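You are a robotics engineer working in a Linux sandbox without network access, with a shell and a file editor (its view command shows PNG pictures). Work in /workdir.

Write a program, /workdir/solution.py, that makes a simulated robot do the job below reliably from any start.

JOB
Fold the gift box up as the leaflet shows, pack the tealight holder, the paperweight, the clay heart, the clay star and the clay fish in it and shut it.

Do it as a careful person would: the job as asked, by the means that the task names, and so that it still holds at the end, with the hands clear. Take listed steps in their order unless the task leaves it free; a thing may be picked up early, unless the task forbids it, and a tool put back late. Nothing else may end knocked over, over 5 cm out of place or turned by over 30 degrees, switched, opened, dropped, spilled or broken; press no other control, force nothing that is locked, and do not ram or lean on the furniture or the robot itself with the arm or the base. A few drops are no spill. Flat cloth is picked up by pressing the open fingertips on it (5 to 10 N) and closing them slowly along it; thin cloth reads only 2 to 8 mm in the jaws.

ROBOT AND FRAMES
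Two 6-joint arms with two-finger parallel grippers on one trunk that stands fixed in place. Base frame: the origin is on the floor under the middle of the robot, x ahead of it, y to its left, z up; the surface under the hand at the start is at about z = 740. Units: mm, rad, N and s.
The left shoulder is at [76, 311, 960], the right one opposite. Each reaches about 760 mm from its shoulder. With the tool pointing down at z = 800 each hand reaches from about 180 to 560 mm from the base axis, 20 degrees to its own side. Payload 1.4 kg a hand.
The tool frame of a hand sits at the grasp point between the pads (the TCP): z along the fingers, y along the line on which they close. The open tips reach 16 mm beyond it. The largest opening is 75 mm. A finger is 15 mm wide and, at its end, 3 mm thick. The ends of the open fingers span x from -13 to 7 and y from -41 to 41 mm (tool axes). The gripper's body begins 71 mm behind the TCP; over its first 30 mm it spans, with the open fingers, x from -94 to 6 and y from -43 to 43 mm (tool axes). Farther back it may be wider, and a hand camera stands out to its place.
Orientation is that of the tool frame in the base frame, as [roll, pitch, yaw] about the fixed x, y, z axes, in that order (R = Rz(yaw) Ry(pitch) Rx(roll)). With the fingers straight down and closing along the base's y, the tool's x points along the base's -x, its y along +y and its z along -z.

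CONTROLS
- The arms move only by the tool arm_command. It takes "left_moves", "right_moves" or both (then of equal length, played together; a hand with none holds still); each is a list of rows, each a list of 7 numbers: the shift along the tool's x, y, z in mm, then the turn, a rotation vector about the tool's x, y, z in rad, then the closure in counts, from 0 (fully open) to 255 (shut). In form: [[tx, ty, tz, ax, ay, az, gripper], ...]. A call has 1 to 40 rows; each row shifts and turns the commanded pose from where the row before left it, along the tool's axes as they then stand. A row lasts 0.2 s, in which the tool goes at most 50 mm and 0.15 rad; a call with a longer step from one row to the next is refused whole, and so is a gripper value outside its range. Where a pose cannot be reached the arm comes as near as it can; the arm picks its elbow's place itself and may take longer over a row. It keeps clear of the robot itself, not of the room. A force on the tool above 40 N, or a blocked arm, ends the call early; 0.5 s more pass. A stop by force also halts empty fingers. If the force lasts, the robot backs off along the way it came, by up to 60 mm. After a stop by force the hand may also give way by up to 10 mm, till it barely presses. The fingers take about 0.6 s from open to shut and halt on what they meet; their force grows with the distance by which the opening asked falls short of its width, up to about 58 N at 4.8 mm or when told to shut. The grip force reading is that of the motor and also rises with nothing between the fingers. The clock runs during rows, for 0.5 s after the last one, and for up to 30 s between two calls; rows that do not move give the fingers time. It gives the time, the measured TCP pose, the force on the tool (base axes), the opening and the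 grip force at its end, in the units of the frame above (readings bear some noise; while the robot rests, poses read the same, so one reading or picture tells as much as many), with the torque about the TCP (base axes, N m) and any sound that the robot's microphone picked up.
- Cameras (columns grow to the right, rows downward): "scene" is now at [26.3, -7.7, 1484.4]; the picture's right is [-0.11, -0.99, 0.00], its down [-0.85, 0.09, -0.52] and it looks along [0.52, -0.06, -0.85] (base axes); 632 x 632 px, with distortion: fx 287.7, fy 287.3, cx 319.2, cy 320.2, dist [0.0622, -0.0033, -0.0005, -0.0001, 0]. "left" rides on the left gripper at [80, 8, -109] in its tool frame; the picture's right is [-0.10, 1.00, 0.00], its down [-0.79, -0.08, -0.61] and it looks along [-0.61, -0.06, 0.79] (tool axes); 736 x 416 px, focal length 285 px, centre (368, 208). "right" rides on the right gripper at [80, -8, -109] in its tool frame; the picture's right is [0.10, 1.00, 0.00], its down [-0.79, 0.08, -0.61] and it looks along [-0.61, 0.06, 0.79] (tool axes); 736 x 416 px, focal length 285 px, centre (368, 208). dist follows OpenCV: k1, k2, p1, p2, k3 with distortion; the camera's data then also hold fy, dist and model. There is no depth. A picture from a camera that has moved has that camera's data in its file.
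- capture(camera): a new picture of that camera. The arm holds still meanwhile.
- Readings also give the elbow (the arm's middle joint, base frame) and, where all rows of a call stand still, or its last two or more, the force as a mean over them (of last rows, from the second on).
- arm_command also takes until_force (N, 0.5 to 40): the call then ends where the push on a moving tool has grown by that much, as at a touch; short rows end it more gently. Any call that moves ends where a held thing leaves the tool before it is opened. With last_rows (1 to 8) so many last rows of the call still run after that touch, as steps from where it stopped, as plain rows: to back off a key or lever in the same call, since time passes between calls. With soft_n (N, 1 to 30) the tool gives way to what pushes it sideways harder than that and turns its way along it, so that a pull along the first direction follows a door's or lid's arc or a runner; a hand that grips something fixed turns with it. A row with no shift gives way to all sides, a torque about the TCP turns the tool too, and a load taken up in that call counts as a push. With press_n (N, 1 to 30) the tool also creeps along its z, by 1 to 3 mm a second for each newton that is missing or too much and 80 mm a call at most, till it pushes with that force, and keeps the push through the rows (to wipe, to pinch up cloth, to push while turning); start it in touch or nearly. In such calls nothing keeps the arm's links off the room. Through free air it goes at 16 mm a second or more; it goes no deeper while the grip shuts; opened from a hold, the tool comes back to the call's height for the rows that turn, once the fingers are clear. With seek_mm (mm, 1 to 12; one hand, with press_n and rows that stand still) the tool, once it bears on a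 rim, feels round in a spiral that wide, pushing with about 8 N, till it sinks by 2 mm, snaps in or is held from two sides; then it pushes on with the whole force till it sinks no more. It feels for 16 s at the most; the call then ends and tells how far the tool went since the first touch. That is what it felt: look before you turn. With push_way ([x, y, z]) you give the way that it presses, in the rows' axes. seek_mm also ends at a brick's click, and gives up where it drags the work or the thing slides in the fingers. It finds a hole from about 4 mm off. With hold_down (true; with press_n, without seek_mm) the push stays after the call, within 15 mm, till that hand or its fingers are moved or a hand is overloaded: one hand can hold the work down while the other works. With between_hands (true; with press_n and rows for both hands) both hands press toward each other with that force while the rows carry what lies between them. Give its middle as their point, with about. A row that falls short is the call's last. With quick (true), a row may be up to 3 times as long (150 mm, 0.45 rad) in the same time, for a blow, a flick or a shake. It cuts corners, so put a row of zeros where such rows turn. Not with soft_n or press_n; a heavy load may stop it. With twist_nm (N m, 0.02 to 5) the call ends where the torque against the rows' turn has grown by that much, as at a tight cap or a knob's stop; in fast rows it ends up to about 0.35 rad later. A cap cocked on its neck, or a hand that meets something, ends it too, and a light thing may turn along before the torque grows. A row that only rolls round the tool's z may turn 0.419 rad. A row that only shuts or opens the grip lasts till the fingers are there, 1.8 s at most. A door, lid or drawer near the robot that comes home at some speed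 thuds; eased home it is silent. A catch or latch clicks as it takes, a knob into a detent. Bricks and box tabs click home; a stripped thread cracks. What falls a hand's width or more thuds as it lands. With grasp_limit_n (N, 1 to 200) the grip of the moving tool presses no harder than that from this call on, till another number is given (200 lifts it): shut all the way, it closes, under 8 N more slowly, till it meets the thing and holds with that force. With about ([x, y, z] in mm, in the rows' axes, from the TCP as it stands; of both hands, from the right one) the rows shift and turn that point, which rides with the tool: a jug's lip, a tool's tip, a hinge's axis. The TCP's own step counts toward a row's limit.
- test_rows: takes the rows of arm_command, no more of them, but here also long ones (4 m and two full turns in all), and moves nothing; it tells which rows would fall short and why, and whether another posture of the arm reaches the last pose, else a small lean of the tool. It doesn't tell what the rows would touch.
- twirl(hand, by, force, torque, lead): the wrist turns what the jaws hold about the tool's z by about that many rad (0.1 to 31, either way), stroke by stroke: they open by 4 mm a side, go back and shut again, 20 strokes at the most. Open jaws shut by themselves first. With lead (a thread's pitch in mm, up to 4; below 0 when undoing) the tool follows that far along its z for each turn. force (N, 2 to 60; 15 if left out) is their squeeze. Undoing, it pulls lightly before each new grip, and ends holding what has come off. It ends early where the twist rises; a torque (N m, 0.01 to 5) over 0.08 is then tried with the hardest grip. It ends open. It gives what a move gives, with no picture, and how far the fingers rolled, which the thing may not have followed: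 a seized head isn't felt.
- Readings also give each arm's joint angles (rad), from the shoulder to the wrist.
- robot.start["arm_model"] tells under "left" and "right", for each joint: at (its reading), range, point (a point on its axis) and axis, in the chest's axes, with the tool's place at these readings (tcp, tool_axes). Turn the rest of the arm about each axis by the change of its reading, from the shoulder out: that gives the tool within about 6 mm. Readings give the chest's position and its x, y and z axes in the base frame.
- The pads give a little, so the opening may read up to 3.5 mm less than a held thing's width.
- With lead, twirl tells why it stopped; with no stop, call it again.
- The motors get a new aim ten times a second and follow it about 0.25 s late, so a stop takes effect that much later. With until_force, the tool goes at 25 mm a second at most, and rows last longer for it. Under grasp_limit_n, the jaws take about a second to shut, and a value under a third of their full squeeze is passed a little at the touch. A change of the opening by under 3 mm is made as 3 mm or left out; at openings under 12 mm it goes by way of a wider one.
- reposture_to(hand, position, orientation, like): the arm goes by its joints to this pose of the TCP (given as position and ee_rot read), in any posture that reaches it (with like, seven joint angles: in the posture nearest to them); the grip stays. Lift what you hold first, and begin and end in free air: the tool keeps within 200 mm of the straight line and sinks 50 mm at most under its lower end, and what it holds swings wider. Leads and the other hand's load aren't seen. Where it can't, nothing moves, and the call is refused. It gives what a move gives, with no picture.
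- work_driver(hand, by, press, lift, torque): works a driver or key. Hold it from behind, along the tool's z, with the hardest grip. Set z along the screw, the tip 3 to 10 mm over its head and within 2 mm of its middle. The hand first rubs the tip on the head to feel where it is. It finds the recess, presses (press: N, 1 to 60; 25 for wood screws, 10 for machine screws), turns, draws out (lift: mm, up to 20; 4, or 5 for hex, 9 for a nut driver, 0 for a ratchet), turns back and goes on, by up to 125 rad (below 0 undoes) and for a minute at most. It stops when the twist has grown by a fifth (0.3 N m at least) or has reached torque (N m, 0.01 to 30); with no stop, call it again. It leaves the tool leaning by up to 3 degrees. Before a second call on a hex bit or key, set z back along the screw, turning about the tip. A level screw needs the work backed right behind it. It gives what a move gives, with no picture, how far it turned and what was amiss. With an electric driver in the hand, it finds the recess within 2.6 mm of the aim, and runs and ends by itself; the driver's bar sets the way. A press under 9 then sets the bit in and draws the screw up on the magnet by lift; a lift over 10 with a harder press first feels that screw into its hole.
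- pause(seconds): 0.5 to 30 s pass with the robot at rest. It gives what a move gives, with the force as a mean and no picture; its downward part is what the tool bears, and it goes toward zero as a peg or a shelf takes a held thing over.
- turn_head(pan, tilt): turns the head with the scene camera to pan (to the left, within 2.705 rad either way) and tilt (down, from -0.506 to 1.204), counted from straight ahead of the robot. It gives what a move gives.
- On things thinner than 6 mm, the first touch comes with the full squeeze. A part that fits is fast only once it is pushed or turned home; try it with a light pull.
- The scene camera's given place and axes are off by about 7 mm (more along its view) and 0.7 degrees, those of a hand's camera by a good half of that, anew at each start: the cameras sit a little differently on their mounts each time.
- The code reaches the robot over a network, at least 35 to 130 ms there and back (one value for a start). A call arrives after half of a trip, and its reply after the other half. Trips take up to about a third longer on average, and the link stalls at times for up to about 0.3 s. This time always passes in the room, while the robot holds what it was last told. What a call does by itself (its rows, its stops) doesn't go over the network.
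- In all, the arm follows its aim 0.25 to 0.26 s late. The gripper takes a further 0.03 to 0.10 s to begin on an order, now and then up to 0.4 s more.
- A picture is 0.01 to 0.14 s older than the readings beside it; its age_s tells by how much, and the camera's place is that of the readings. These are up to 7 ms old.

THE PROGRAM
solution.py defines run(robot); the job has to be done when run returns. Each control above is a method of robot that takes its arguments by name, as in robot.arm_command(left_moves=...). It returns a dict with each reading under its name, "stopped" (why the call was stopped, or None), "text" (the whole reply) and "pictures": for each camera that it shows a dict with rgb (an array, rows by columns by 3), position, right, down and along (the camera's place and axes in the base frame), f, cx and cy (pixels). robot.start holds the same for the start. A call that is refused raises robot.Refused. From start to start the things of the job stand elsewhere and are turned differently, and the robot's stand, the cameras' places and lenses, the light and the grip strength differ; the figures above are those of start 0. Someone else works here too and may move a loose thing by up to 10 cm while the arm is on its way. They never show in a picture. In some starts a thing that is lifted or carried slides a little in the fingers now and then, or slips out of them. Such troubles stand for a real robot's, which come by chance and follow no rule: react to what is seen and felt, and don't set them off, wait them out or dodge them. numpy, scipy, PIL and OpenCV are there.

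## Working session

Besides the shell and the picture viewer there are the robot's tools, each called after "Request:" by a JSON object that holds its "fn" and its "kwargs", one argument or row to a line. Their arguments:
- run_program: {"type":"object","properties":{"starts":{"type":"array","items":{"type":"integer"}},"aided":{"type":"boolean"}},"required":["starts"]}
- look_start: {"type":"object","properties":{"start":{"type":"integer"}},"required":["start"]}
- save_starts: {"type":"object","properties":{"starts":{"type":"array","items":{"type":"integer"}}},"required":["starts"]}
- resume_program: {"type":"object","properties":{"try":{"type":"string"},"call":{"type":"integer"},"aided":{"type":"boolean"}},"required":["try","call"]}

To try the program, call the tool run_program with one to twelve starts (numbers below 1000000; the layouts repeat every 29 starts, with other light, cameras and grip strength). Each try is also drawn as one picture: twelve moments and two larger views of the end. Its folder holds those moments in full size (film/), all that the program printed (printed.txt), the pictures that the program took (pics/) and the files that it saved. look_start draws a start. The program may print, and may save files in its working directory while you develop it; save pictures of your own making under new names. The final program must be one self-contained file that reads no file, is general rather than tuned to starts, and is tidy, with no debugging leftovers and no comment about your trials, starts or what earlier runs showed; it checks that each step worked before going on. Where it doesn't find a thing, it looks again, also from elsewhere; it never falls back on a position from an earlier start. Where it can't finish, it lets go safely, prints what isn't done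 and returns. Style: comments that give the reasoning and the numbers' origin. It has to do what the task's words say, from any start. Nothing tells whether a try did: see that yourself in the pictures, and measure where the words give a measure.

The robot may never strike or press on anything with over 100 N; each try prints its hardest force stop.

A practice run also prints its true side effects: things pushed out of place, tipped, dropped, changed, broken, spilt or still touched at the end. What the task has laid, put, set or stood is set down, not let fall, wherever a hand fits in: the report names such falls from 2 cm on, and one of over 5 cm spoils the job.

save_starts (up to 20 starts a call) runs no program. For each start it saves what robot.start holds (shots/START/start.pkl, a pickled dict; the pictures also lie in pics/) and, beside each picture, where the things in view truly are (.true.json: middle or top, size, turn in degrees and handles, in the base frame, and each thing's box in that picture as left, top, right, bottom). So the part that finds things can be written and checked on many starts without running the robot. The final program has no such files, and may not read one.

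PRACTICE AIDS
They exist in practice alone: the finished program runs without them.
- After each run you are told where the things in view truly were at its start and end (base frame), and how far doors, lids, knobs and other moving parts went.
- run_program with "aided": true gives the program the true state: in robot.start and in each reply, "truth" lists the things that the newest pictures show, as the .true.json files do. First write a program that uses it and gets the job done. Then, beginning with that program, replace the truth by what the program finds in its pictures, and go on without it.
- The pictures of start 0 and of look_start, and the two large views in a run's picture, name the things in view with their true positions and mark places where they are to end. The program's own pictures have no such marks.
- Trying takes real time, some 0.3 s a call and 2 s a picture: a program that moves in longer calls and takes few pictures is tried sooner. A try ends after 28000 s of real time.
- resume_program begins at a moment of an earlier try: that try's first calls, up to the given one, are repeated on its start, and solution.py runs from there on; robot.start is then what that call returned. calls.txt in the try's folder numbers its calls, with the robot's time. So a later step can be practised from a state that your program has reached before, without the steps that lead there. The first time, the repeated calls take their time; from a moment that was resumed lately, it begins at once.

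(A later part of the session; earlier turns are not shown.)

```bash
cd /workdir && cat src/2see.py
```

```text
# ------------------------------------------------------------------ the box

# Box frame: origin under the middle of the floor, y toward the double front wall,
# x toward the far side. All sizes are measured on the flat blank.
CARD = 2.7
SIDE_X, SIDE_EDGE, EAR_Y, EAR_END = 96.5, 147.6, 83.3, 142.5
WALL_Y, TOP_Y, INNER_Y, INNER_EDGE = 86.7, 137.7, 144.5, 192.8
LID_END, FLAP_EDGE, WING_X, WING_EDGE = -300.8, -344.2, 92.3, 135.1

HALF_OUTLINE = [
    [(0, INNER_EDGE), (38, INNER_EDGE)], [(40, 195.8), (69, 195.8)], [(71, INNER_EDGE), (91, INNER_EDGE), (93.8, 145)],
    [(99, EAR_END), (135.6, EAR_END), (145.7, 122.4), (145.7, 84)], [(SIDE_EDGE, 83), (SIDE_EDGE, -83)],
    [(145.7, -84), (145.7, -122.4), (135.6, -EAR_END), (104, -EAR_END)],
    [(109.9, -152), (124, -170), (WING_EDGE, -191.6), (WING_EDGE, -278), (92.7, -294.9)],
    [(87.3, -302), (75.7, FLAP_EDGE), (0, FLAP_EDGE)], [(36, 77.1), (73, 77.1), (73, 81.5), (36, 81.5), (36, 77.1)]]


def blank_outline():
    """Points every 4 mm along the flat blank's outline and slots, with their outward normals."""
    points, normals = [], []
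    for line in HALF_OUTLINE:
        for a, b in zip(np.array(line[:-1], float), np.array(line[1:], float)):
            length = norm(b - a)
            along, count = (b - a) / length, int((length - 3) // 4)
            for i in range(count):
                x, y = a + along * (2 + (i + .5) / count * (length - 4))
                points += [(x, y, CARD), (-x, y, CARD)]
                normals += [(-along[1], along[0], 0), (along[1], along[0], 0)]
    return np.array(points), np.array(normals)


OUTLINE, OUTWARD = blank_outline()

# A panel: what it hangs on, the middle of its crease, the way it extends when flat, and its corners.
Panel = namedtuple("Panel", "parent hinge out corners")


def panel_table():
    def strip(parent, y, half, end, end_half):
        return Panel(parent, (0, y), (0, np.sign(y)), [(-half, y), (half, y), (end_half, end), (-end_half, end)])

    panels = {"front": strip("floor", WALL_Y, 96, TOP_Y, 96), "top": strip("front", TOP_Y, 96, INNER_Y, 94),
              "inner": strip("top", INNER_Y, 93.8, INNER_EDGE, 91), "back": strip("floor", -WALL_Y, 96, -TOP_Y, 96),
              "lid": strip("back", -TOP_Y, WING_X, LID_END, WING_X), "flap": strip("lid", LID_END, 87.3, FLAP_EDGE, 75.7)}
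    for name, sx in (("far", 1), ("near", -1)):
        panels[name + " side"] = Panel("floor", (sx * SIDE_X, 0), (sx, 0), np.array(
            [(SIDE_X, -EAR_Y), (SIDE_EDGE, -EAR_Y), (SIDE_EDGE, EAR_Y), (SIDE_X, EAR_Y)]) * [sx, 1])
        panels[name + " wing"] = Panel("lid", (sx * WING_X, -235), (sx, 0), np.array(
            [(WING_X, -142), (109.9, -152), (124, -170), (WING_EDGE, -191.6), (WING_EDGE, -278), (WING_X, -295)]) * [sx, 1])
        for end, sy in (("front", 1), ("back", -1)):
            panels[f"{name} {end} ear"] = Panel(name + " side", (sx * 122, sy * EAR_Y), (0, sy), np.array(
                [(99, EAR_Y), (145.7, EAR_Y), (145.7, 122.4), (135.6, EAR_END), (99, EAR_END)]) * [sx, sy])
    panels["floor"] = Panel(None, (0, 0), (0, 0), [(-SIDE_X, -WALL_Y), (SIDE_X, -WALL_Y), (SIDE_X, WALL_Y), (-SIDE_X, WALL_Y)])
    return {name: Panel(parent, np.r_[hinge, CARD / 2], np.r_[out, 0.], np.c_[corners, np.full(len(corners), CARD / 2)])
            for name, (parent, hinge, out, corners) in panels.items()}


PANELS = panel_table()


def panel_pose(name, angles):
    """What the folds (degrees, by panel) do to a panel's points, in the box frame."""
    parent, hinge, out, _ = PANELS[name]
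    if parent is None:
        return np.eye(4)
    axes = turn(np.radians(angles[name]) * np.cross(out, UP))
    return panel_pose(parent, angles) @ frame(axes, hinge - axes @ hinge)


def length_of(name):
    panel = PANELS[name]
    return ((panel.corners - panel.hinge) @ panel.out).max()


def underside(name, reach, along=0.0, **angles):
    """A point on a panel's outer face, `reach` from its crease and `along` it; the way that the panel
    extends; and the way into it. Panels that are not named lie flat."""
    panel, pose = PANELS[name], panel_pose(name, {**dict.fromkeys(PANELS, 0), **angles})
    point = panel.hinge * [1, 1, 0] + reach * panel.out + along * np.abs(np.cross(panel.out, UP))
    return carry(pose, point), pose[:3, :3] @ panel.out, pose[:3, 2]


def rims(angles):
    """Points every 12 mm along the rims of all panels."""
    corners = [carry(panel_pose(name, angles), panel.corners) for name, panel in PANELS.items()]
    return np.vstack([np.linspace(a, b, int(norm(b - a) / 12) + 2) for c in corners for a, b in zip(c, np.roll(c, 1, 0))])


# ----------------------------------------------------------------- pictures

# The logarithms of red and of blue over green, less those of the table.
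TINTS = {"table": (0, 0), "card": (.3, -.44), "clay fish": (-.2, .19), "tealight holder": (.16, -.17),
         "paperweight": (-.19, -.43), "clay heart": (.82, -.35), "clay star": (.27, -.83)}


class View:
    """A picture, its lens, the pose of its camera (columns: right, down, along) and the table's tint in it."""

    def __init__(self, picture, camera=None, cast=(0, 0)):
        self.picture = picture
        axes = np.column_stack([picture[key] for key in ("right", "down", "along")])
        self.camera = frame(turn(turn_of(axes)), picture["position"]) if camera is None else camera
        self.rgb = cv2.GaussianBlur(picture["rgb"].astype(np.float32), (0, 0), .7)
        red, blue = self.rgb[..., 0], self.rgb[..., 2]
        # Brown card is warm and the blue table cold, whatever the light.
        self.warmth = (red - blue) / (red + blue + 60)
        self.brown = red - .6 * blue
        # Colours are told apart beside the table's own, which takes the camera's colour cast out.
        green = self.rgb[..., 1]
        self.tint = np.log((self.rgb[..., ::2] + 6) / (green[..., None] + 6))
        nearest = norm((self.tint - cast)[..., None, :] - np.array(list(TINTS.values())), axis=-1).argmin(-1)
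        self.shows = {name: nearest == i for i, name in enumerate(TINTS)}
        # The black hands have the tint of the white holder.
        self.shows["tealight holder"] &= green > .6 * np.median(green[self.warmth <= max(-.06, self.warmth.min())])
        self.card, self.table = self.shows["card"], self.shows["table"]

    def pixels(self, points, camera=None):
        camera, lens = self.camera if camera is None else camera, self.picture
        d = (points - camera[:3, 3]) @ camera[:3, :3]
        depth = np.maximum(d[..., 2], 1)
        x, y = d[..., 0] / depth, d[..., 1] / depth
        if "dist" in lens:
            k1, k2, p1, p2, k3 = lens["dist"]
            r = np.minimum(x * x + y * y, 4)
            grow = 1 + r * (k1 + r * (k2 + r * k3))
            x, y = (x * grow + 2 * p1 * x * y + p2 * (r + 2 * x * x),
                    y * grow + 2 * p2 * x * y + p1 * (r + 2 * y * y))
        return np.stack([lens["f"] * x + lens["cx"], lens.get("fy", lens["f"]) * y + lens["cy"]], -1) - .5

    def normals(self, points, along, outward, camera=None):
        """Pixels of edge points and the edges' outward normals in the picture."""
        at = self.pixels(points, camera)
        tangent = self.pixels(points + along, camera) - at
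        normal = unit(np.c_[tangent[:, 1], -tangent[:, 0]] + 1e-9)
        return at, normal * np.where(np.sum(normal * (self.pixels(points + outward, camera) - at), 1) < 0, -1, 1)[:, None]


def sample(image, pixels):
    """The image at these pixels (rows by columns by 2); NaN outside it."""
    pixels = np.clip(pixels, -9, 9999).astype(np.float32)
    return cv2.remap(image, pixels[..., 0], pixels[..., 1], cv2.INTER_LINEAR, borderValue=(np.nan,) * 3)


def peak(values, index):
    """The fraction of a step by which each row's true peak lies beside index."""
    rows = np.arange(len(index))
    a, b, c = values[rows, index - 1], values[rows, index], values[rows, index + 1]
    return np.clip(.5 * (a - c) / np.minimum(a - 2 * b + c, -1e-6), -1, 1)


def outline_edges(view, camera, reach):
    """Where card meets table within reach (pixels) of the outline, for a camera pose in the box frame."""
    at, normal = view.normals(OUTLINE, np.cross([0, 0, 1], OUTWARD), OUTWARD, camera)
    steps = np.arange(-reach - 3, reach + 3.1, .5)
    line = at[:, None] + normal[:, None] * steps[:, None]
    warmth, brown = sample(view.warmth, line), sample(view.brown, line)
    inside, outside = warmth[:, :-12], np.minimum(warmth[:, 12:], warmth[:, 9:-3])
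    slope, steps = np.nan_to_num(brown[:, 4:-8] - brown[:, 8:-4]), steps[6:-6]
    score = slope * (inside > .03) * (outside < 0) * (inside - outside > .13) * (1 - .3 * np.abs(steps) / reach)
    best = np.clip(score.argmax(1), 1, len(steps) - 2)
    return at + normal * (steps[best] + .5 * peak(slope, best))[:, None], normal, score.max(1) > 6


def fit_outline(view, camera, reaches):
    """The camera's pose in the box frame from the flat blank's outline.
    Returns it with its 6 x 6 weight, the number of edge points that agree and their scatter."""
    scale = np.array([30, 30, 30, .1, .1, .1])
    for reach in reaches:
        edges, normal, found = outline_edges(view, camera, reach)
        if found.sum() < 30:
            return camera, None, 0, 9.0
        fit = least_squares(lambda x: np.r_[np.sum((view.pixels(OUTLINE[found], camera @ small(x)) - edges[found])
                                                   * normal[found], 1), x / scale],
                            np.zeros(6), loss="cauchy", f_scale=max(.5, reach / 6), x_scale=scale, max_nfev=15)
        camera = camera @ small(fit.x)
    good = fit.fun[:-6][np.abs(fit.fun[:-6]) < 1.2]
    return camera, fit.jac.T @ fit.jac, len(good), float(np.sqrt(np.mean(good ** 2))) if len(good) else 9.0


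def search_outline(view, camera, degrees):
    """The camera's pose in the box frame when it may be turned by that many degrees from the one given."""
    inside, outside = (np.nan_to_num(cv2.GaussianBlur(m.astype(np.float32), (0, 0), 3))
                       for m in (view.warmth > .06, view.warmth < -.06))
    grid = np.radians(np.arange(-degrees, degrees + .1, 1.5))
    tries = [camera @ frame(turn([a, b, c])) for a in grid for b in grid for c in grid[::2]]
    a, b = (np.array([view.pixels(OUTLINE[::3] + d * OUTWARD[::3], c) for c in tries]) for d in (-7, 7))
    score = np.nan_to_num(sample(inside, a) * sample(outside, b)).sum(1)
    fits = [fit_outline(view, tries[i], (20, 12, 6, 3, 3)) for i in np.argsort(-score)[:12:3]]
    return max(fits, key=lambda fit: fit[2] / (fit[3] + .15))


def table_tints(view, camera):
    """The table's tints just outside the flat blank, for a camera pose in the box frame."""
    at = view.pixels(OUTLINE + 12 * OUTWARD, camera)[:, None]
    return sample(view.tint, at)[sample(view.warmth, at) < -.02]


def table_map(view, image, xs, ys, z=TABLE):
    """The image laid onto the level z: rows along xs, columns along ys."""
    x, y = np.meshgrid(xs, ys, indexing="ij")
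    return sample(image, view.pixels(np.stack([x, y, np.full_like(x, z)], -1)))


def find_blank(view):
    """The flat blank's pose by the scene camera's given pose, and that camera's true pose beside it."""
    cell = 4.0
    xs, ys = np.arange(-200, 1200, cell), np.arange(-800, 900, cell)
    warmth = np.nan_to_num(table_map(view, view.warmth, xs, ys))
    level = np.clip(warmth / .08, -1, 1).astype(np.float32)
    best, half = (-np.inf,), 100
    for yaw in np.radians(np.arange(-180, 180, 3)):
        pattern = np.zeros((2 * half + 1,) * 2, np.float32)
        for offset, value in ((-20, 1), (-7, 1), (7, -1), (20, -1)):
            cells = np.round((OUTLINE + offset * OUTWARD) @ turn([0, 0, yaw]).T / cell).astype(int) + half
            np.add.at(pattern, (cells[:, 0], cells[:, 1]), value)
        _, score, _, (column, row) = cv2.minMaxLoc(cv2.matchTemplate(level, pattern, cv2.TM_CCORR))
        best = max(best, (score, xs[row + half], ys[column + half], yaw))
    camera, _, count, scatter = fit_outline(view, inv(on_table(*best[1:])) @ view.camera, (8, 5, 3, 3))
    if count < 200 or scatter > .5:
        return None
    seen = view.camera @ inv(camera)
    box = on_table(seen[0, 3], seen[1, 3], yaw_of(seen))
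    return box, box @ camera


def finger_outline(gap):
    """Points and directions along both fingertips' outlines, as a hand camera sees them."""
    corners = np.array([(TIP_FRONT, 6.0, -3.5), (TIP_FRONT, TIP_THICK, TIP_Z), (TIP_FRONT, 0, TIP_Z),
                        (TIP_BACK, 0, TIP_Z + .2), (-27.7, 0, -13.4)]) + [0, gap / 2, 0]
    shares = (np.linspace(.05, .9, 14), np.linspace(.3, .7, 5), np.linspace(.2, .8, 6), np.linspace(.1, .8, 12))
    points = np.vstack([a + np.outer(s, b - a) for a, b, s in zip(corners, corners[1:], shares)])
    along = np.vstack([np.tile(unit(b - a), (len(s), 1)) for a, b, s in zip(corners, corners[1:], shares)])
    return np.vstack([points, points * [1, -1, 1]]), np.vstack([along, along * [-1, 1, -1]])


def finger_edges(views, mount, gap):
    """The fingertips' outlines. They stand still in a hand's pictures, so the median shows them best."""
    grey = np.log(np.median([view.picture["rgb"].mean(2) for view in views], 0) + 10).astype(np.float32)
    points, along = finger_outline(gap)
    at = views[0].pixels(points, mount)
    tangent = views[0].pixels(points + along, mount) - at
    normal = unit(np.c_[-tangent[:, 1], tangent[:, 0]])
    shifts = np.stack(np.meshgrid(*[np.arange(-24, 25.)] * 2), -1).reshape(-1, 1, 2)
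    steps = np.arange(-3.5, 3.6, .25)
    for finger in np.split(np.arange(len(points)), 2):
        here, out = at[finger], 1.5 * normal[finger]
        contrast = np.minimum(sample(grey, here + shifts + out) - sample(grey, here + shifts - out), .7)
        here = here + shifts[np.nan_to_num(contrast).sum(1).argmax()]
        light = np.exp(sample(grey, here[:, None] + normal[finger][:, None] * steps[:, None]))
        rise = light[:, 4:] - light[:, :-4]
        weight = np.maximum(rise - .5 * rise.max(1, keepdims=True), 0) + 1e-9
        at[finger] = here + normal[finger] * (weight @ steps[2:-2] / weight.sum(1))[:, None]
    return points, at, normal


class Sighting:
    """One true pose of a hand camera, with the readings at that moment."""

    def __init__(self, arm, camera, weight):
        self.joints, self.torque = arm.joints, arm.gravity(arm.joints)
        self.rounding = inv(arm.chain(arm.joints)[0]) @ arm.reading
        self.camera = camera
        # Edge points err by 0.5 px as they share their errors; the joints' play adds 0.4 mm and 0.1 degrees.
        spread = inv(weight) * .5 ** 2 + np.diag(np.square([.4] * 3 + [.0018] * 3))
        self.whiten = inv(np.linalg.cholesky(spread))

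    def miss(self, arm, fix):
        way = inv(self.camera) @ arm.true_pose(self.joints, fix, self.torque) @ self.rounding \
            @ arm.given_mount @ small(fix[12:18])
        return self.whiten @ np.r_[way[:3, 3], turn_of(way)]


def fit_arm(arm, sightings, view=None, fingers=None):
    """Fits the arm's corrections; returns each sighting's miss in standard deviations."""
    def misses(x):
        fix = arm.USUAL + x * arm.SPREAD
        parts = [s.miss(arm, fix) for s in sightings]
        if fingers is not None:
            points, edges, normal = fingers
            parts.append(np.sum((view.pixels(points, arm.given_mount @ small(fix[12:18])) - edges) * normal, 1) / .8)
        # Soft bounds keep one bad picture from spoiling the fit.
        r = np.concatenate(parts)
        return np.r_[r / (1 + (r / 4) ** 2) ** .25, x]

    fit = least_squares(misses, (arm.fix - arm.USUAL) / arm.SPREAD, max_nfev=20, ftol=1e-4)
    arm.fix = arm.USUAL + fit.x * arm.SPREAD
    arm.aim = arm.true_pose(arm.aim_joints)
    return np.array([np.sqrt(np.mean(s.miss(arm, arm.fix) ** 2)) for s in sightings])


class Table:
    """The table top and the leaflet that stands on it, from a scene picture of the flat blank."""

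    XS, YS = np.arange(100, 1100, 3.0), np.arange(-900, 900, 3.0)

    def __init__(self, view, box):
        def mapped(mask):
            return (table_map(view, mask.astype(np.float32), self.XS, self.YS) > .5).astype(np.uint8)

        blue = cv2.morphologyEx(mapped(view.table), cv2.MORPH_OPEN, np.ones((5, 5)))
        blank = np.zeros_like(blue)
        cv2.fillConvexPoly(blank, cv2.convexHull(self.cells(carry(box, OUTLINE + 6 * OUTWARD)).astype(np.int32)), 1)
        parts = cv2.connectedComponents(blue | blank)[1]
        own = (parts == parts[blank > 0][0]) & (blue > 0)
        self.rim = cv2.convexHull(cv2.findNonZero(own.astype(np.uint8)))
        top = cv2.fillConvexPoly(np.zeros_like(blue), self.rim, 1)
        # What hides the table beyond the blank's middle, and is wider than an item, is the leaflet.
        items = mapped(cv2.dilate(sum(view.shows[name] for name in ITEMS if name != "tealight holder").astype(np.uint8), np.ones((3, 3))))
        hidden = top & ~(blue | blank | items) & (self.XS > box[0, 3])[:, None]
        hidden = cv2.morphologyEx(hidden, cv2.MORPH_OPEN, np.ones((1, 30)))
        covered = cv2.dilate(cv2.morphologyEx(top & ~blue & ~blank, cv2.MORPH_OPEN, np.ones((25, 60))), np.ones((9, 9)))
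        hidden &= covered
        # Only before the bare table is card sure to be card: the table's wooden edge and the leaflet's drawings are brown, too.
        rows, columns = np.nonzero(cv2.erode(top, np.ones((3, 3))) & ~covered)
        at = view.pixels(np.c_[self.XS[rows], self.YS[columns], np.full(len(rows), TABLE)])
        backdrop = np.zeros(view.table.shape, np.uint8)
        backdrop[tuple(np.clip(np.round(at[:, ::-1]).astype(int), 0, np.subtract(backdrop.shape, 1)).T)] = 1
        self.backdrop = cv2.morphologyEx(backdrop, cv2.MORPH_CLOSE, np.ones((3, 3))) > 0
        self.leaflet, self.half_width = on_table(2000, 0, 0), 0
        xs, ys = self.XS[hidden.argmax(0)][hidden.any(0)], self.YS[hidden.any(0)]
        if len(ys) > 50:
            # Its foot is the straight line that most of the hidden part's near border follows.
            lines = [np.polyfit(ys[[i, i + 40]], xs[[i, i + 40]], 1) for i in range(0, len(ys) - 40, 3)]
            foot = max((np.abs(np.polyval(line, ys) - xs) < 5 + 50 * min(0, .3 - abs(line[0])) for line in lines), key=np.sum)
            line, middle = np.polyfit(ys[foot], xs[foot], 1), (ys[foot][0] + ys[foot][-1]) / 2
            self.leaflet = on_table(np.polyval(line, middle), middle, -np.arctan(line[0]))
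            # It is an A3 sheet; what is not seen of its width may be on either side.
            self.half_width = max(np.ptp(ys[foot]) / 2, 425 - np.ptp(ys[foot]) / 2)

    def cells(self, points):
        return (np.asarray(points, float)[..., 1::-1] - [self.YS[0], self.XS[0]]) / 3

    def inside(self, point):
        """How many mm a point lies within the table's edge."""
        return 3 * cv2.pointPolygonTest(self.rim, tuple(self.cells(point)), True)

    def off_leaflet(self, balls):
        """By how many mm balls stay before or beside the leaflet, which leans back by 30 degrees."""
        x, y, z = carry(inv(self.leaflet), balls[:, :3]).T
        return (np.maximum(.46 * z - .89 * x, np.abs(y) - self.half_width) - balls[:, 3]).min()


# The items' heights (mm) and areas (square mm), in the order of packing.
ITEMS = {"clay fish": (16, 1400), "tealight holder": (19, 2370), "paperweight": (18, 1880),
         "clay heart": (16, 1430), "clay star": (16, 1200)}
Item = namedtuple("Item", "middle footprint")


def find_item(view, name, allowed, level=TABLE):
    """An item's middle and footprint (points around that middle), or None. `allowed` tells where it can be.
    A picture shows an item's flanks too; its footprint is what its outline covers both low and high."""
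    height, area = ITEMS[name]
    mask = cv2.morphologyEx(view.shows[name].astype(np.uint8), cv2.MORPH_OPEN, np.ones((3, 3)))
    mask = cv2.morphologyEx(mask, cv2.MORPH_CLOSE, np.ones((3, 3)))
    cv2.drawContours(mask, cv2.findContours(mask, cv2.RETR_EXTERNAL, cv2.CHAIN_APPROX_SIMPLE)[0], -1, 1, -1)
    xs, ys = np.arange(120, 950, 1.5), np.arange(-750, 750, 1.5)
    low, high = (table_map(view, mask.astype(np.float32), xs, ys, level + share * height) > .5 for share in (.15, .85))
    count, parts, stats, middles = cv2.connectedComponentsWithStats((low & high).astype(np.uint8))
    ring = np.array([42 * about("z", degrees)[:, 0] for degrees in range(0, 360, 10)])
    found, ground = [], (view.table | view.card).astype(np.float32)
    for i in range(1, count):
        middle = np.array([xs[0] + 1.5 * middles[i, 1], ys[0] + 1.5 * middles[i, 0], level])
        size = stats[i, 4] * 1.5 ** 2 / area
        # A gleam on the robot may have an item's colour, but no table or card around it.
        if .35 < size < 1.6 and max(stats[i, 2:4]) * 1.5 < 85 and allowed(middle) \
                and np.nan_to_num(sample(ground, view.pixels(middle + ring)[None])).mean() > .25:
            rows, columns = np.nonzero(parts == i)
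            found.append((abs(np.log(size)), i, Item(middle, np.c_[xs[rows], ys[columns]] - middle[:2])))
    return min(found)[2] if found else None


class Tracker:
    """Finds the box's pose and folds by drawing it and comparing the drawing with a picture.
    The comparison is on brownness: none on the table, much on lying card, less on standing card."""

    FINE = 3         # the drawing's pixels to one of the picture

    def __init__(self, view, box, backdrop):
        self.view, self.backdrop = view, backdrop
        near = view.pixels(carry(box, [(x, y, z) for x in (-200, 200) for y in (-400, 250) for z in (0, 110)]))
        self.corner = np.maximum(near.min(0).astype(int), 0)
        window = np.s_[self.corner[1]:int(near[:, 1].max()), self.corner[0]:int(near[:, 0].max())]
        card, table = view.card[window], view.table[window]
        self.seen = sum(weight * (image - np.median(image[table])) / (np.percentile(image[card], 70) - np.median(image[table]))
                        for weight, image in ((.6, view.brown[window]), (.4, view.warmth[window]))).astype(np.float32)
        # The robot, the items and the room say nothing about the box; the blurred rim of the card does.
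        # The fish's blurred rim has the table's colour.
        fish = cv2.dilate(cv2.erode(view.shows["clay fish"][window].astype(np.uint8), np.ones((3, 3))), np.ones((11, 11)))
        self.known = (cv2.morphologyEx((card | table).astype(np.uint8), cv2.MORPH_CLOSE, np.ones((5, 5))) > fish) & backdrop[window]
        self.fine = cv2.resize(self.seen, None, fx=self.FINE, fy=self.FINE)

    @staticmethod
    def solids(angles):
        return [carry(panel_pose(name, angles), np.vstack([panel.corners + side * CARD / 2 * UP for side in (-1, 1)]))
                for name, panel in PANELS.items()]

    def paint(self, box, angles):
        """A picture of panel numbers, and how bright each panel is likely to be."""
        labels, solids = np.zeros(self.fine.shape, np.uint8), [carry(box, solid) for solid in self.solids(angles)]
        eye, shades = self.view.camera[:3, 3], np.zeros(len(solids) + 1)
        # Seen from above, the higher panel hides the lower, and of two walls the nearer hides the farther.
        middles = np.array([solid.mean(0) for solid in solids])
        for i in np.argsort(middles[:, 2] - .04 * norm((middles - eye)[:, :2], axis=1)):
            at = (self.view.pixels(solids[i]) - self.corner + .5) * self.FINE - .5
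            cv2.fillConvexPoly(labels, cv2.convexHull(np.round(at * 16).astype(np.int32)), int(i) + 1, shift=4)
            normal = unit(solids[i][len(solids[i]) // 2] - solids[i][0])
            shades[i + 1] = .6 + .4 * np.clip(normal[2] * np.sign(normal @ (eye - solids[i][0])), -.3, 1)
        return labels, shades

    def shrink(self, drawing):
        return cv2.resize(drawing.astype(np.float32), self.seen.shape[::-1], interpolation=cv2.INTER_AREA)

    def locate(self, box, angles):
        """The pose, within 160 mm and 36 degrees of the one given, at which the box's outline matches best."""
        half, steps = 110, 4.0 * np.arange(-150, 151)
        xs, ys = box[0, 3] + steps, box[1, 3] + steps
        level = np.nan_to_num(table_map(self.view, (self.view.card.astype(np.float32) - self.view.table) * self.backdrop, xs, ys))
        shape, (column, row) = np.zeros(self.view.card.shape, np.float32), self.corner
        shape[row:row + self.seen.shape[0], column:column + self.seen.shape[1]] = self.shrink(self.paint(box, angles)[0] > 0)
        shape = np.nan_to_num(table_map(self.view, shape, xs[40:-40], ys[40:-40]))
        pattern, best = shape - cv2.GaussianBlur(shape, (0, 0), 4), (-np.inf,)
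        for degrees in np.arange(-36, 37, 1.5):
            turned = cv2.warpAffine(pattern, cv2.getRotationMatrix2D((half, half), degrees, 1), pattern.shape)
            _, score, _, (column, row) = cv2.minMaxLoc(cv2.matchTemplate(level, turned, cv2.TM_CCORR))
            best = max(best, (score, xs[row + half], ys[column + half], yaw_of(box) + np.radians(degrees)))
        return on_table(*best[1:])

    def misses(self, box, angles, shades=None):
        """The drawing less the picture. Unless given, the panels' shades are drawn toward those seen."""
        labels, likely = self.paint(box, angles)
        if shades is None:
            on = (labels > 0) & np.kron(self.known, np.ones((self.FINE,) * 2, bool))
            count, total = (np.bincount(labels[on], w, len(likely)) for w in (None, self.fine[on]))
            shades = np.clip((total + 300 * likely) / (count + 300), likely - .2, likely + .2) * (likely > 0)
        drawing = self.shrink(shades.astype(np.float32)[labels])
        return (cv2.GaussianBlur(drawing, (0, 0), .95) - self.seen)[self.known], shades

    def cost(self, state):
        return np.log1p((self.misses(*state)[0] / .25) ** 2).sum()

    def misfit(self, box, angles):
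        """The share of the picture on and around the box that contradicts the drawing."""
        around = cv2.dilate(self.shrink(self.paint(box, angles)[0] > 0), np.ones((9, 9)))[self.known] > .5
        return np.sum(np.abs(self.misses(box, angles)[0][around]) > .55) / (around.sum() + 200)

    def refine(self, box, angles, loose):
        """Fits the pose, and the angles of the loose panels, by Gauss-Newton steps."""
        def moved(x):
            return box @ frame(turn([0, 0, x[2] / 200]), [x[0], x[1], 0]), \
                {**angles, **{name: angles[name] + 1.5 * d for name, d in zip(loose, x[3:])}}

        for _ in range(4):
            miss, shades = self.misses(box, angles)
            slope = np.array([self.misses(*moved(x), shades)[0] - self.misses(*moved(-x), shades)[0]
                              for x in np.eye(3 + len(loose))]) / 2
            weighted = slope / (1 + (miss / .25) ** 2)
            step = np.linalg.solve(weighted @ slope.T + .01 * np.eye(len(slope)), -weighted @ miss)
            box, angles = moved(np.clip(step, -4, 4))
        return box, angles

    def fit(self, box, angles, guesses):
        """The pose and the folds that suit the picture best, whether the box has stayed or moved.
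        Each guess gives the angles of some panels; the first and the last differ most."""
        folds = [{**angles, **guess} for guess in guesses]

        def settled(box):
            return self.refine(*min(((box, fold) for fold in folds), key=self.cost), list(guesses[0]))

        best = settled(box)
        for stride in (len(folds) - 1 or 1, 2):
            moved = min(((self.locate(box, fold), fold) for fold in [best[1]] + folds[::stride]), key=self.cost)
            best = min(best, settled(self.refine(*moved, [])[0]), key=self.cost)
            if self.misfit(*best) < .012:
                break
        return best
```

```bash
cd /workdir && cat src/3station.py src/4pack.py
```

```text
# ------------------------------------------------- moving about and looking

def tip_of(axes, toward, opening):
    """The lowest corner (tool axes) of the fingertip that lies toward that direction."""
    x = np.interp(axes[2, 0], [-.05, .05], [TIP_FRONT, TIP_BACK])
    return np.array([x, np.sign(axes[:, 1] @ toward) * opening / 2, TIP_Z])


def raised(aim, height):
    return Aim(frame(origin=height * UP) @ aim.pose, aim.opening)


def as_balls(points, radius):
    return np.c_[points, np.full(len(points), radius)]


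# One way to do a step: the mm that it has to spare, how well it is liked, the arm, and its lists of Aims.
Plan = namedtuple("Plan", "margin score arm parts")


class Station(Rig):
    """Knows where the table, the box and the items are, and takes the hands among them."""

    def __init__(self, robot):
        super().__init__(robot)
        self.box, self.table, self.scene_camera = np.eye(4), None, None
        self.angles, self.misfit = dict.fromkeys(PANELS, 0.0), 0.0
        self.items, self.casts = {}, {}
        self.parked = set()

    def put(self, axes, place, opening=0.0, toward=(0, 0, 0), force=(0, 0, 0)):
        """The Aim that has one fingertip at a place, pushing with a force (all in the box frame)."""
        tip, turned = axes @ tip_of(axes, np.array(toward, float), opening), self.box[:3, :3]
        return Aim(self.box @ frame(axes, place - tip), opening, np.r_[turned @ force, turned @ np.cross(tip, force)])

    def card_balls(self, folds={}):
        points = rims(self.angles | folds)
        return as_balls(carry(self.box, points[points[:, 2] > 8]), 2)

    def margin(self, arm, aims):
        """The mm by which Aims keep clear of the arm's limits, of the robot's front and of the leaflet."""
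        least, joints = np.inf, None
        for aim in aims:
            joints, miss = arm.solve(aim.pose, joints, aim.push)
            if miss > .5:
                return -10 - miss
            least = min(least, arm.room(joints), arm.room(arm.wound(joints, aim.push)),
                        self.table.off_leaflet(arm.balls(joints, aim.opening)))
        return least

    def rate(self, arm, parts, dislike=0.0):
        """A Plan from lists of Aims. More than 20 mm to spare is no better than 20."""
        margin = self.margin(arm, [aim for part in parts for aim in part[:-1:3] + part[-1:]])
        return Plan(margin, min(margin, 20) - dislike, arm, parts)

    def swept(self, arm, aims, wound=False):
        """Balls that cover the arm at all the Aims, or where its commands then are."""
        balls, joints = [], None
        for aim in aims:
            joints = arm.solve(aim.pose, joints)[0]
            balls.append(arm.balls(arm.wound(joints, aim.push * wound), aim.opening))
        return np.vstack(balls or np.zeros((1, 0, 4)))

    def route(self, arm, goal, loaded=False):
        """Rows to an Aim by way of the joints, which never meet a limit so. The shoulder lifts the hand
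        and its load over the items (20 mm high) and over the card that stands."""
        self.parked.discard(arm)
        first, last, card = arm.aim_joints, arm.solve(goal.pose)[0], self.card_balls()
        path = np.linspace(first, last, int(np.abs(last - first).max() / .08) + 2)
        load = np.array([(x, y, 8) for x in (-22, 22) for y in (-18, 18)] if loaded else np.zeros((0, 3)))

        def lifted(joints, lift):
            return np.clip(joints + [0, -lift, 0, lift, 0, 0], *(arm.limits + [.03, -.03]).T)

        def clear(joints):
            balls = np.vstack([arm.balls(joints, max(goal.opening, arm.opening)), as_balls(carry(arm.true_pose(joints), load), 9)])
            return (balls[:, 2] - balls[:, 3]).min() > TABLE + 28 and apart(balls, card) > 15

        def in_reach(joints):
            """Draws the hand back from the leaflet, or takes it out from the robot's front, by the elbow."""
            for _ in range(12):
                way = int(self.table is not None and self.table.off_leaflet(arm.balls(joints, OPEN)) < 8) - int(arm.room(joints) < 2.5)
                if way == 0:
                    break
                joints = np.clip(joints + way * np.array([0, -.03, .05, -.02, 0, 0]), *(arm.limits + [.03, -.03]).T)
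            return joints

        path = [first] + [in_reach(joints) for joints in path[1:-1]] + [last]
        lifts = maximum_filter1d([next((lift for lift in np.arange(0, .7, .025) if clear(lifted(joints, lift))), .7)
                                  for joints in path], 5)
        poses = [arm.true_pose(lifted(joints, lift)) for joints, lift in zip(path, lifts)]
        return self.track(arm, [Aim(poses[0])] + [Aim(pose, goal.opening) for pose in poses[1:] + [goal.pose]], 25 if loaded else 35)

    def travel(self, arm, goal, loaded=False):
        """Takes a hand through free air to an Aim."""
        self.play({arm: self.route(arm, goal, loaded)}, carrying=loaded)
        note(self, "hover", arm, goal)  # DEV

    def travel_together(self, goals, **options):
        """Takes the hands to their Aims. Where their ways come close, one sets off later."""
        routes = {arm: self.route(arm, goal) for arm, goal in goals.items()}
        if len(routes) == 2:
            first, second = ([self.swept(arm, [aim]) for aim in route] for arm, route in routes.items())
            room, rows = np.array([[apart(a, b) for b in second] for a in first]), np.arange(-60, 60)
            delay = max(range(-len(second), len(first)), key=lambda delay: -abs(delay) / 4 + min(
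                25, room[np.clip(rows, 0, len(first) - 1), np.clip(rows - delay, 0, len(second) - 1)].min()))
            routes = {arm: route[:1] * wait + route for (arm, route), wait in zip(routes.items(), (-delay, delay))}
        self.play(routes, **options)

    @staticmethod
    def rest(arm):
        """Up and out to the side, clear of the box and of the scene camera's view."""
        return frame(stance(180 + 30 * arm.side), [290, 500 * arm.side, TABLE + 200])

    def park(self, *arms):
        arms = [arm for arm in arms or self.arms.values() if arm not in self.parked]
        if arms:
            self.travel_together({arm: Aim(self.rest(arm), arm.opening) for arm in arms}, grasp_limit_n=200)
            self.parked.update(arms)

    def let_go(self, arm):
        """Eases a push off, then lifts the hand."""
        self.move(arm, [raised(Aim(arm.aim), height) for height in (4, 34)], 14)

    def back_out(self, arm):
        """Eases a push off, opens jaws that hold something, and draws the hand back and up."""
        gripping = arm.squeeze > 2 and arm.opening > 0 or 1 < arm.gap > arm.opening + 1
        here = Aim(arm.pose, min(OPEN, arm.gap + 16) if gripping else arm.opening)
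        back = Aim(here.pose @ frame(origin=[0, 0, -12]), here.opening)
        self.move(arm, [here] * 4 + [back, raised(back, 45)], 12)
        arm.settle()

    def retreat(self):
        """After a trouble the hands go to rest; the one that holds the box down lets go last.
        Where they are in each other's way, they take turns."""
        arms = sorted(set(self.arms.values()) - self.parked, key=lambda arm: (norm(arm.push[:3]), arm.name))
        self.unsure.update(arms)
        for step in [partial(self.back_out, arm) for arm in arms] \
                + [partial(self.park, *arms) for arms in ((), [self.right], [self.left], [self.right])]:
            try:
                step()
            except Trouble as trouble:
                print(f"While the hands backed out: {trouble}")

    def regain(self):
        """Rows only tell changes, so an arm that a stop has left unsure is given its resting pose anew."""
        for arm in sorted(self.unsure, key=lambda arm: arm.name):
            joints = arm.solve(self.rest(arm))[0]
            pose = arm.chain(joints)[0]
            try:
                self.take(self.robot.reposture_to(hand=arm.name, position=pose[:3, 3].tolist(), like=np.insert(joints, 2, 0).tolist(),
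                                                  orientation=Rotation.from_matrix(pose[:3, :3]).as_euler("xyz").tolist()))
            except self.robot.Refused as refusal:
                print(f"The {arm.name} hand cannot go to rest: {refusal}")
                continue
            arm.command, arm.aim, arm.aim_joints, arm.push = pose, self.rest(arm), joints, np.zeros(6)
            self.parked.add(arm)
            self.unsure.remove(arm)

    def survey(self):
        """Finds the flat blank. The head then stays as it is, so the scene camera's pose stays known."""
        self.park()
        for pan, tilt in ((0, 1.0), (0, .85), (.25, 1.0), (-.25, 1.0)):
            self.take(self.robot.turn_head(pan=pan, tilt=tilt))
            view = View(self.picture("scene"))
            found = find_blank(view)
            if found:
                self.box, self.scene_camera = found
                self.casts["scene"] = np.median(table_tints(view, inv(self.box) @ self.scene_camera), 0)
                view = View(view.picture, self.scene_camera, self.casts["scene"])
                self.table = Table(view, self.box)
                self.spot_items(view)
                return
        raise Trouble("the flat blank is not in sight")

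    def view(self, arm=None):
        """A new picture from a hand's camera, or from the scene camera."""
        name, camera = (arm.name, arm.pose @ arm.mount) if arm else ("scene", self.scene_camera)
        return View(self.picture(name), camera, self.casts[name])

    def on_floor(self, point):
        return np.all(np.abs(carry(inv(self.box), point)[:2]) < [SIDE_X, WALL_Y])

    def find(self, view, name, near=None):
        """An item on the table or on the box's floor; with `near`, within 130 mm of that place."""
        def allowed(middle):
            return self.table.inside(middle) > -15 and self.table.off_leaflet(as_balls([middle], 0)) > -15 \
                and (near is None or norm((middle - near)[:2]) < 130)

        item = find_item(view, name, allowed)
        x, y, _ = carry(inv(self.box), item.middle) if item else (999, 0, 0)
        return find_item(view, name, allowed, TABLE + CARD) if abs(x) < SIDE_X and LID_END < y < WALL_Y else item

    def spot_items(self, view):
        self.items = {name: item for name in ITEMS if (item := self.find(view, name))}

    def look(self, guesses=({},)):
        """Parks the hands and finds the box, the folds that the guesses name, and the items."""
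        self.park()
        view = self.view()
        for _ in range(3):
            before, tracker = self.box, Tracker(view, self.box, self.table.backdrop)
            self.box, angles = tracker.fit(self.box, self.angles, guesses)
            if norm((self.box - before)[:3, 3]) < 30:
                break
        self.angles, self.misfit = angles, tracker.misfit(self.box, angles)
        self.spot_items(view)
        seen(self, list(guesses[0]), self.misfit)  # DEV

    def box_moved(self):
        """Someone may have moved the box while the hands were on their way."""
        misfit = Tracker(self.view(), self.box, self.table.backdrop).misfit(self.box, self.angles)
        if misfit > .02: log("   misfit", round(misfit, 3))  # DEV
        return misfit > .07

    def check_box(self):
        if self.box_moved():
            raise Trouble("the box is no longer where it was")

    def viewpoints(self, arm):
        """Poses over the blank that differ as much as they can in the joints, in the order of a short tour."""
        s, poses, joints = arm.side, [], []
        for facing in np.arange(180 - 120, 180 + 121, 30):
            for lean_x, lean_y in ((0, 0), (-25, 0), (0, 30 * s), (-20, 38 * s), (10, 15 * s), (-10, -15 * s)):
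                for target, height in (((-30, 60 * s - 40), 110), ((30, 130 * s - 70), 90), ((20, -30), 140), ((-60, -110 * s - 30), 100)):
                    axes = self.box[:3, :3] @ stance(facing, lean_x, lean_y)
                    # The target lies a little beyond the fingertips in the picture.
                    sight, camera = axes @ [-.42, 0, .91], axes @ arm.given_mount[:3, 3]
                    spot = carry(self.box, [*target, 0])
                    pose = frame(axes, spot + sight * (height + camera[2]) / sight[2] - camera)
                    if sight[2] < -.6 and self.margin(arm, [Aim(pose, OPEN)]) > 22:
                        poses.append(pose)
                        joints.append(arm.solve(pose)[0])
        joints = np.array(joints) * [2, 2, 1.5, 1.5, 2, .8]
        chosen = [int(norm(joints - joints.mean(0), axis=1).argmin())]
        while len(chosen) < 10:
            chosen.append(int(norm(joints[:, None] - joints[chosen], axis=2).min(1).argmax()))
        tour = [chosen.pop(0)]
        while chosen:
            tour.append(chosen.pop(int(norm(joints[chosen] - joints[tour[-1]], axis=1).argmin())))
        return [poses[i] for i in tour]

    def calibrate(self, arm):
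        """The readings are off by degrees, but the blank's outline tells the hand camera's true pose."""
        sightings, views, tints = [], [], []
        for pose in self.viewpoints(arm):
            self.travel(arm, Aim(pose, OPEN))
            view = View(self.picture(arm.name))
            guess = inv(self.box) @ arm.pose @ arm.mount
            camera, weight, count, scatter = search_outline(view, guess, 9 if len(sightings) < 1 else 4.5)
            log(arm.name, count, round(scatter, 2), (camera[:3, 3] - guess[:3, 3]).round(1))  # DEV
            views.append(view)
            if count >= 70 and scatter < .35:
                sightings.append(Sighting(arm, self.box @ camera, weight))
                tints.extend(table_tints(view, camera))
                fit_arm(arm, sightings)
        misses = fit_arm(arm, sightings, views[0], finger_edges(views, arm.given_mount, OPEN))
        log(misses.round(1), np.degrees(arm.fix[:6]).round(1), arm.fix[6:9].round(1), arm.fix[12:15].round(1))  # DEV
        self.park(arm)
        if np.sum(misses < 3) < 5:
            raise Trouble(f"the {arm.name} hand's camera does not make out the blank")
        self.casts[arm.name] = np.median(tints, 0)


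# ------------------------------------------------------------------ the items

# Places on the box's floor. They keep within 79 mm of the middle across, for the lid's wings,
# and leave a lane at the front for the finger that holds the box down.
SLOTS = {"clay fish": (0, -33), "tealight holder": (-51, -42), "paperweight": (50, -42),
         "clay heart": (-50, 30), "clay star": (50, 30)}
GRIP = 20.0          # N; the items weigh about 1 N


def width_of(item, facing):
    """The ends (mm from its middle) of what the pads meet of an item when the tool's x has that azimuth."""
    along, across = (item.footprint @ about("z", facing)[:2, :2]).T
    across = across[np.abs(along) < 9]
    return across.min() - 1, across.max() + 1


def fits(x, y, spare=0):
    """Whether points on the box's floor leave room for the lid's wings and flap, and for the back ears."""
    return np.abs(x).max() < 85 - spare and -78 + spare < y.min() and y.max() < 73 - spare


def item_balls(item):
    return as_balls(item.middle + np.c_[item.footprint[::9], np.full(len(item.footprint[::9]), 13)], 3)


class Packer(Station):
    def obstacles(self, name=None):
        return np.vstack([self.card_balls(), *(item_balls(item) for other, item in self.items.items() if other != name)])

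    def grasps(self, name, arms):
        """Plans to take an item, best first. The jaws hold surest where it is narrowest; the hand leans,
        about the line on which they close, only to reach far."""
        item, plans, obstacles = self.items[name], [], self.obstacles(name)
        ends = {facing: width_of(item, facing) for facing in range(0, 360, 12)}
        narrowest = min(b - a for a, b in ends.values())
        for arm in arms:
            for facing, (a, b) in ends.items():
                for lean in (0, -15, 18, 35, 48) if b - a < 64 else ():
                    axes = about("z", facing) @ stance(0, lean)
                    # The fingers reach 5 mm past the item's middle and keep 3 mm off what it lies on.
                    middle = item.middle + about("z", facing) @ [0, (a + b) / 2, 8.5 + abs(lean) / 16]
                    grasp = Aim(frame(axes, middle - axes @ [0, 0, TIP_Z - 5]), min(OPEN, b - a + 18))
                    joints, miss = arm.solve(grasp.pose)
                    if miss < .5:
                        balls = arm.balls(joints, grasp.opening)
                        margin = min(self.margin(arm, [grasp, raised(grasp, 50)]), apart(balls, obstacles) + 10)
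                        dislike = .8 * max(0, b - a - narrowest - 2) + .2 * abs(lean) + abs(joints[5])
                        plans.append(Plan(margin, min(margin, 18) - dislike, arm, (grasp, b - a)))
        return sorted((plan for plan in plans if plan.margin > 3), key=lambda plan: -plan.score)

    def placing(self, name, plan, place):
        """The best Aim that sets a held item down at a place, turned about the upright; or None."""
        item, arm, (grasp, width), obstacles = self.items[name], plan.arm, plan.parts, self.obstacles(name)
        roll, card, options = arm.solve(grasp.pose)[0][5], self.card_balls(), []
        for degrees in range(0, 360, 10):
            motion = frame(about("z", degrees), place) @ frame(origin=-item.middle)
            aim, body = Aim(motion @ grasp.pose, min(OPEN, width + 9)), item_balls(item)
            body[:, :3] = carry(motion, body[:, :3])
            x, y, _ = carry(inv(self.box), body[:, :3]).T
            # The fish has to lie along the box, as it is longer than its slot is wide.
            if apart(body, obstacles) < -3 or self.on_floor(place) and (not fits(x, y, 3) or name == "clay fish" and np.ptp(x) > 38):
                continue
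            joints, miss = arm.solve(aim.pose)
            # An item may be brushed, but a back ear that is pushed out would block the back wall.
            hand = arm.balls(joints, aim.opening)
            margin = miss < .5 and min(self.margin(arm, [aim, raised(aim, 60)]), apart(hand, obstacles) + 8, apart(hand, card))
            if margin > 3:
                options.append((min(margin, 14) - abs(joints[5] - roll) - (name == "clay fish") * np.ptp(x) / 3, degrees, aim))
        return max(options)[2] if options else None

    def slots(self, name):
        """Places in the box: the item's own and, should that be taken, the free ones next to it."""
        others = self.obstacles(name)
        spots = sorted(product(range(-54, 55, 6), range(-42, 43, 6)), key=lambda spot: norm(np.subtract(spot, SLOTS[name])))
        places = [carry(self.box, [*spot, CARD]) for spot in [SLOTS[name]] + spots]
        reach = 13 if name == "clay fish" else np.sqrt(ITEMS[name][1] / np.pi)
        places = [place for place in places if apart(as_balls([place + 13 * UP], reach), others) > -1]
        return places[:1] + places[4:40:7]

    def free_places(self, name, arm, outline):
        """The best place on the table in easy reach, off the outline and off the other things."""
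        others = np.array([item.middle for other, item in self.items.items() if other != name] + [np.zeros(3)])
        places = [np.array([x, y * arm.side, TABLE]) for x in range(270, 560, 15) for y in range(200, 580, 15)]
        places = [place for place in places if self.table.inside(place) > 50 and cdist([place], others).min() > 80
                  and self.table.off_leaflet(as_balls([place], 0)) > 100
                  and cv2.pointPolygonTest(outline, tuple(place[:2]), True) < -75]
        return sorted(places, key=lambda place: norm(place[:2] - [380, 380 * arm.side]) + .3 * norm(place - self.items[name].middle))[:1]

    def plan_move(self, name, plans, outline, boxed):
        """One of the grasps and where it leads: into the box if that is asked and can be done, else to a free place."""
        good = [plan for plan in plans[:12] if plan.score > plans[0].score - 8]
        options = list(product(self.slots(name), good)) if boxed else []
        for place, plan in options + [(place, plan) for plan in plans[:14:2] for place in self.free_places(name, plan.arm, outline)]:
            aim = self.placing(name, plan, place)
            if aim:
                return plan, aim
        raise Trouble(f"there is no way to move the {name}")

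    def rake(self, name):
        """Hooks an item that is too far away to be grasped by its far upper edge, and draws it toward the arm.
        A shut hand on its side can lean farther than an open one, and so reaches farther."""
        item, obstacles, plans = self.items[name], self.obstacles(name), []
        arm = self.left if item.middle[1] > 0 else self.right
        outward = np.degrees(np.arctan2(*(item.middle - arm.points[0])[1::-1]))
        for swing, facing, lean, past in product((0, -20, 20), (90, 270), (50, 56, 62), (15, 9)):
            axes, back = about("z", outward + swing) @ stance(facing, -lean), -about("z", outward + swing)[:, 0]
            hook = item.middle + (width_of(item, outward + swing + 90)[0] - past) * back + (ITEMS[name][0] - 7) * UP
            aims = [Aim(frame(axes, hook + way * back - axes @ TIP), 0) for way in (0, 30, 60, 95)]
            pull = [pushing(aims[0], -1.5 * UP)] + [pushing(aim, 2 * back - 1.5 * UP) for aim in aims[1:]]
            plan = self.rate(arm, [[raised(aims[0], 40), aims[0]], pull], lean / 5 + abs(swing) / 5 - past / 2)
            room = apart(as_balls([item.middle + 13 * UP + way * back for way in (40, 60, 85)], 25), obstacles)
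            plans.append(plan._replace(score=plan.score + min(0, room, apart(self.swept(arm, aims), obstacles))))
        margin, _, _, (near, pull) = max(plans, key=lambda plan: plan.score)
        log("  rake", name, item.middle, margin, near[0].pose[:3, 2])  # DEV
        if margin < 3:
            raise Trouble(f"the {name} is out of reach")
        self.travel(arm, near[0])
        # The stretched arm is slow to arrive.
        self.move(arm, near[:1] * 8 + near[1:] * 5 + pull, 7)
        note(self, "raked", arm, pull[-1])  # DEV
        self.let_go(arm)

    def shift(self, name, outline, boxed=False):
        """Takes an item into the box, or off the outline. The hand's camera checks it from just above."""
        plans = self.grasps(name, self.arms.values())
        if not plans or plans[0].margin < 8 and norm((self.items[name].middle - plans[0].arm.points[0])[:2]) > 600:
            return self.rake(name)
        plan, place = self.plan_move(name, plans, outline, boxed)
        arm = plan.arm
        for attempt in range(5):
            hover = raised(plan.parts[0], 45)._replace(opening=OPEN)
            self.travel(arm, hover)
            before = self.items[name].middle
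            item = self.find(self.view(arm), name, before)
            if item is None:
                raise Trouble(f"the {name} is no longer where it was")
            self.items[name] = item
            plan, place = self.plan_move(name, self.grasps(name, [arm]), outline, boxed)
            log("  item", name, arm.name, item.middle, (item.middle - before), round(len(item.footprint) * 2.25 / ITEMS[name][1], 2), round(plan.parts[1]), round(plan.margin), plan.parts[0].pose[:3, 2], true_item(self, name))  # DEV
            way = inv(hover.pose) @ raised(plan.parts[0], 45).pose
            if norm(way[:3, 3]) < 15 and norm(turn_of(way)) < .5 or attempt > 1 and norm(item.middle - before) < 4:
                break
        grasp, width = plan.parts
        self.travel(arm, raised(grasp, 45))
        self.move(arm, [raised(grasp, 22), grasp], 9)
        self.play({arm: [grasp._replace(opening=0)] * 5}, grasp_limit_n=GRIP)
        log("  held", arm.gap, arm.squeeze, arm.miss(grasp))  # DEV
        if not width - 14 < arm.gap < width + 8:
            self.move(arm, [grasp] * 4 + [raised(grasp, 45)], 12)
            raise Trouble(f"the jaws did not get the {name}")
        try:
            self.move(arm, raised(grasp, 30)._replace(opening=0), 10, carrying=True)
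            for _ in range(3):
                self.bring(arm, place)
                if not (boxed and self.box_moved()):
                    break
                self.travel(arm, Aim(self.rest(arm), 0), loaded=True)
                self.parked.add(arm)
                self.look()
                self.items[name] = item
                place = self.plan_move(name, [plan], self.outline(self.box), boxed)[1]
            self.set_down(arm, place)
        except Trouble:
            # An item that is still held goes back to where it was, so that it does not fall.
            if arm.opening == 0 and arm.gap > 10:
                self.bring(arm, grasp)
                self.set_down(arm, grasp)
            raise

    def bring(self, arm, place):
        self.travel(arm, raised(place, 62 if self.on_floor(place.pose[:3, 3]) else 30)._replace(opening=0), loaded=True)
        if arm.gap < 10:
            raise Trouble("the item has slipped out of the jaws")

    def set_down(self, arm, place):
        """A light push makes sure that the item stands before the jaws open."""
        down, place = pushing(place._replace(opening=0), -2 * UP), place._replace(opening=min(OPEN, arm.gap + 11))
        self.move(arm, [raised(down, 20), down], 8, carrying=True)
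        log("  down", arm.gap, arm.miss(place))  # DEV
        self.move(arm, [place] * 5 + [raised(place, 25), raised(place, 60)], 12)

    def search(self, name):
        """Looks for an item that the scene camera does not show, with the hands' cameras."""
        for arm in (self.right, self.left):
            for x, y in ((330, 440), (450, 420), (480, 200), (330, 180), (400, 0)):
                aim = Aim(frame(stance(180, -15), [x, y * arm.side, TABLE + 170]), OPEN)
                if self.margin(arm, [aim]) > 3:
                    self.travel(arm, aim)
                    item = self.find(self.view(arm), name)
                    if item:
                        self.items[name] = item
                        return
            self.park(arm)
        raise Trouble(f"the {name} is not in sight")

    def outline(self, *poses):
        """The part of the table that the blank covers at these poses."""
        return cv2.convexHull(np.vstack([carry(pose, rims(self.angles))[:, :2] for pose in poses]).astype(np.float32))

    def clear_table(self, *poses):
        """Moves the items away that lie within a finger's room of the blank at these poses."""
        for _ in range(9):
            outline = self.outline(self.box, *poses)
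            near = [name for name, item in self.items.items()
                    if cv2.pointPolygonTest(outline, tuple(item.middle[:2]), True) > -52 and not self.on_floor(item.middle)]
            if not near:
                return
            self.attempt(lambda: self.shift(near[0], outline))
        raise Trouble("the items could not be got out of the way")

    def attempt(self, action, guesses=({},)):
        """Does something and looks at what came of it."""
        try:
            action()
            self.park()
        except Trouble as trouble:
            print(f"Trouble: {trouble}")
            log("TROUBLE", trouble)  # DEV
            self.retreat()
        self.regain()
        self.look(guesses)

    def packed(self, name):
        return name in self.items and fits(*carry(inv(self.box), item_balls(self.items[name])[:, :3]).T[:2])

    def pack(self, name):
        def action():
            if name not in self.items:
                self.search(name)
            if not self.packed(name):
                self.shift(name, self.outline(self.box), boxed=True)

        for _ in range(6):
            if self.packed(name):
                return
            self.attempt(action)
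        if not self.packed(name):
            raise Trouble(f"the {name} is not in the box")
```

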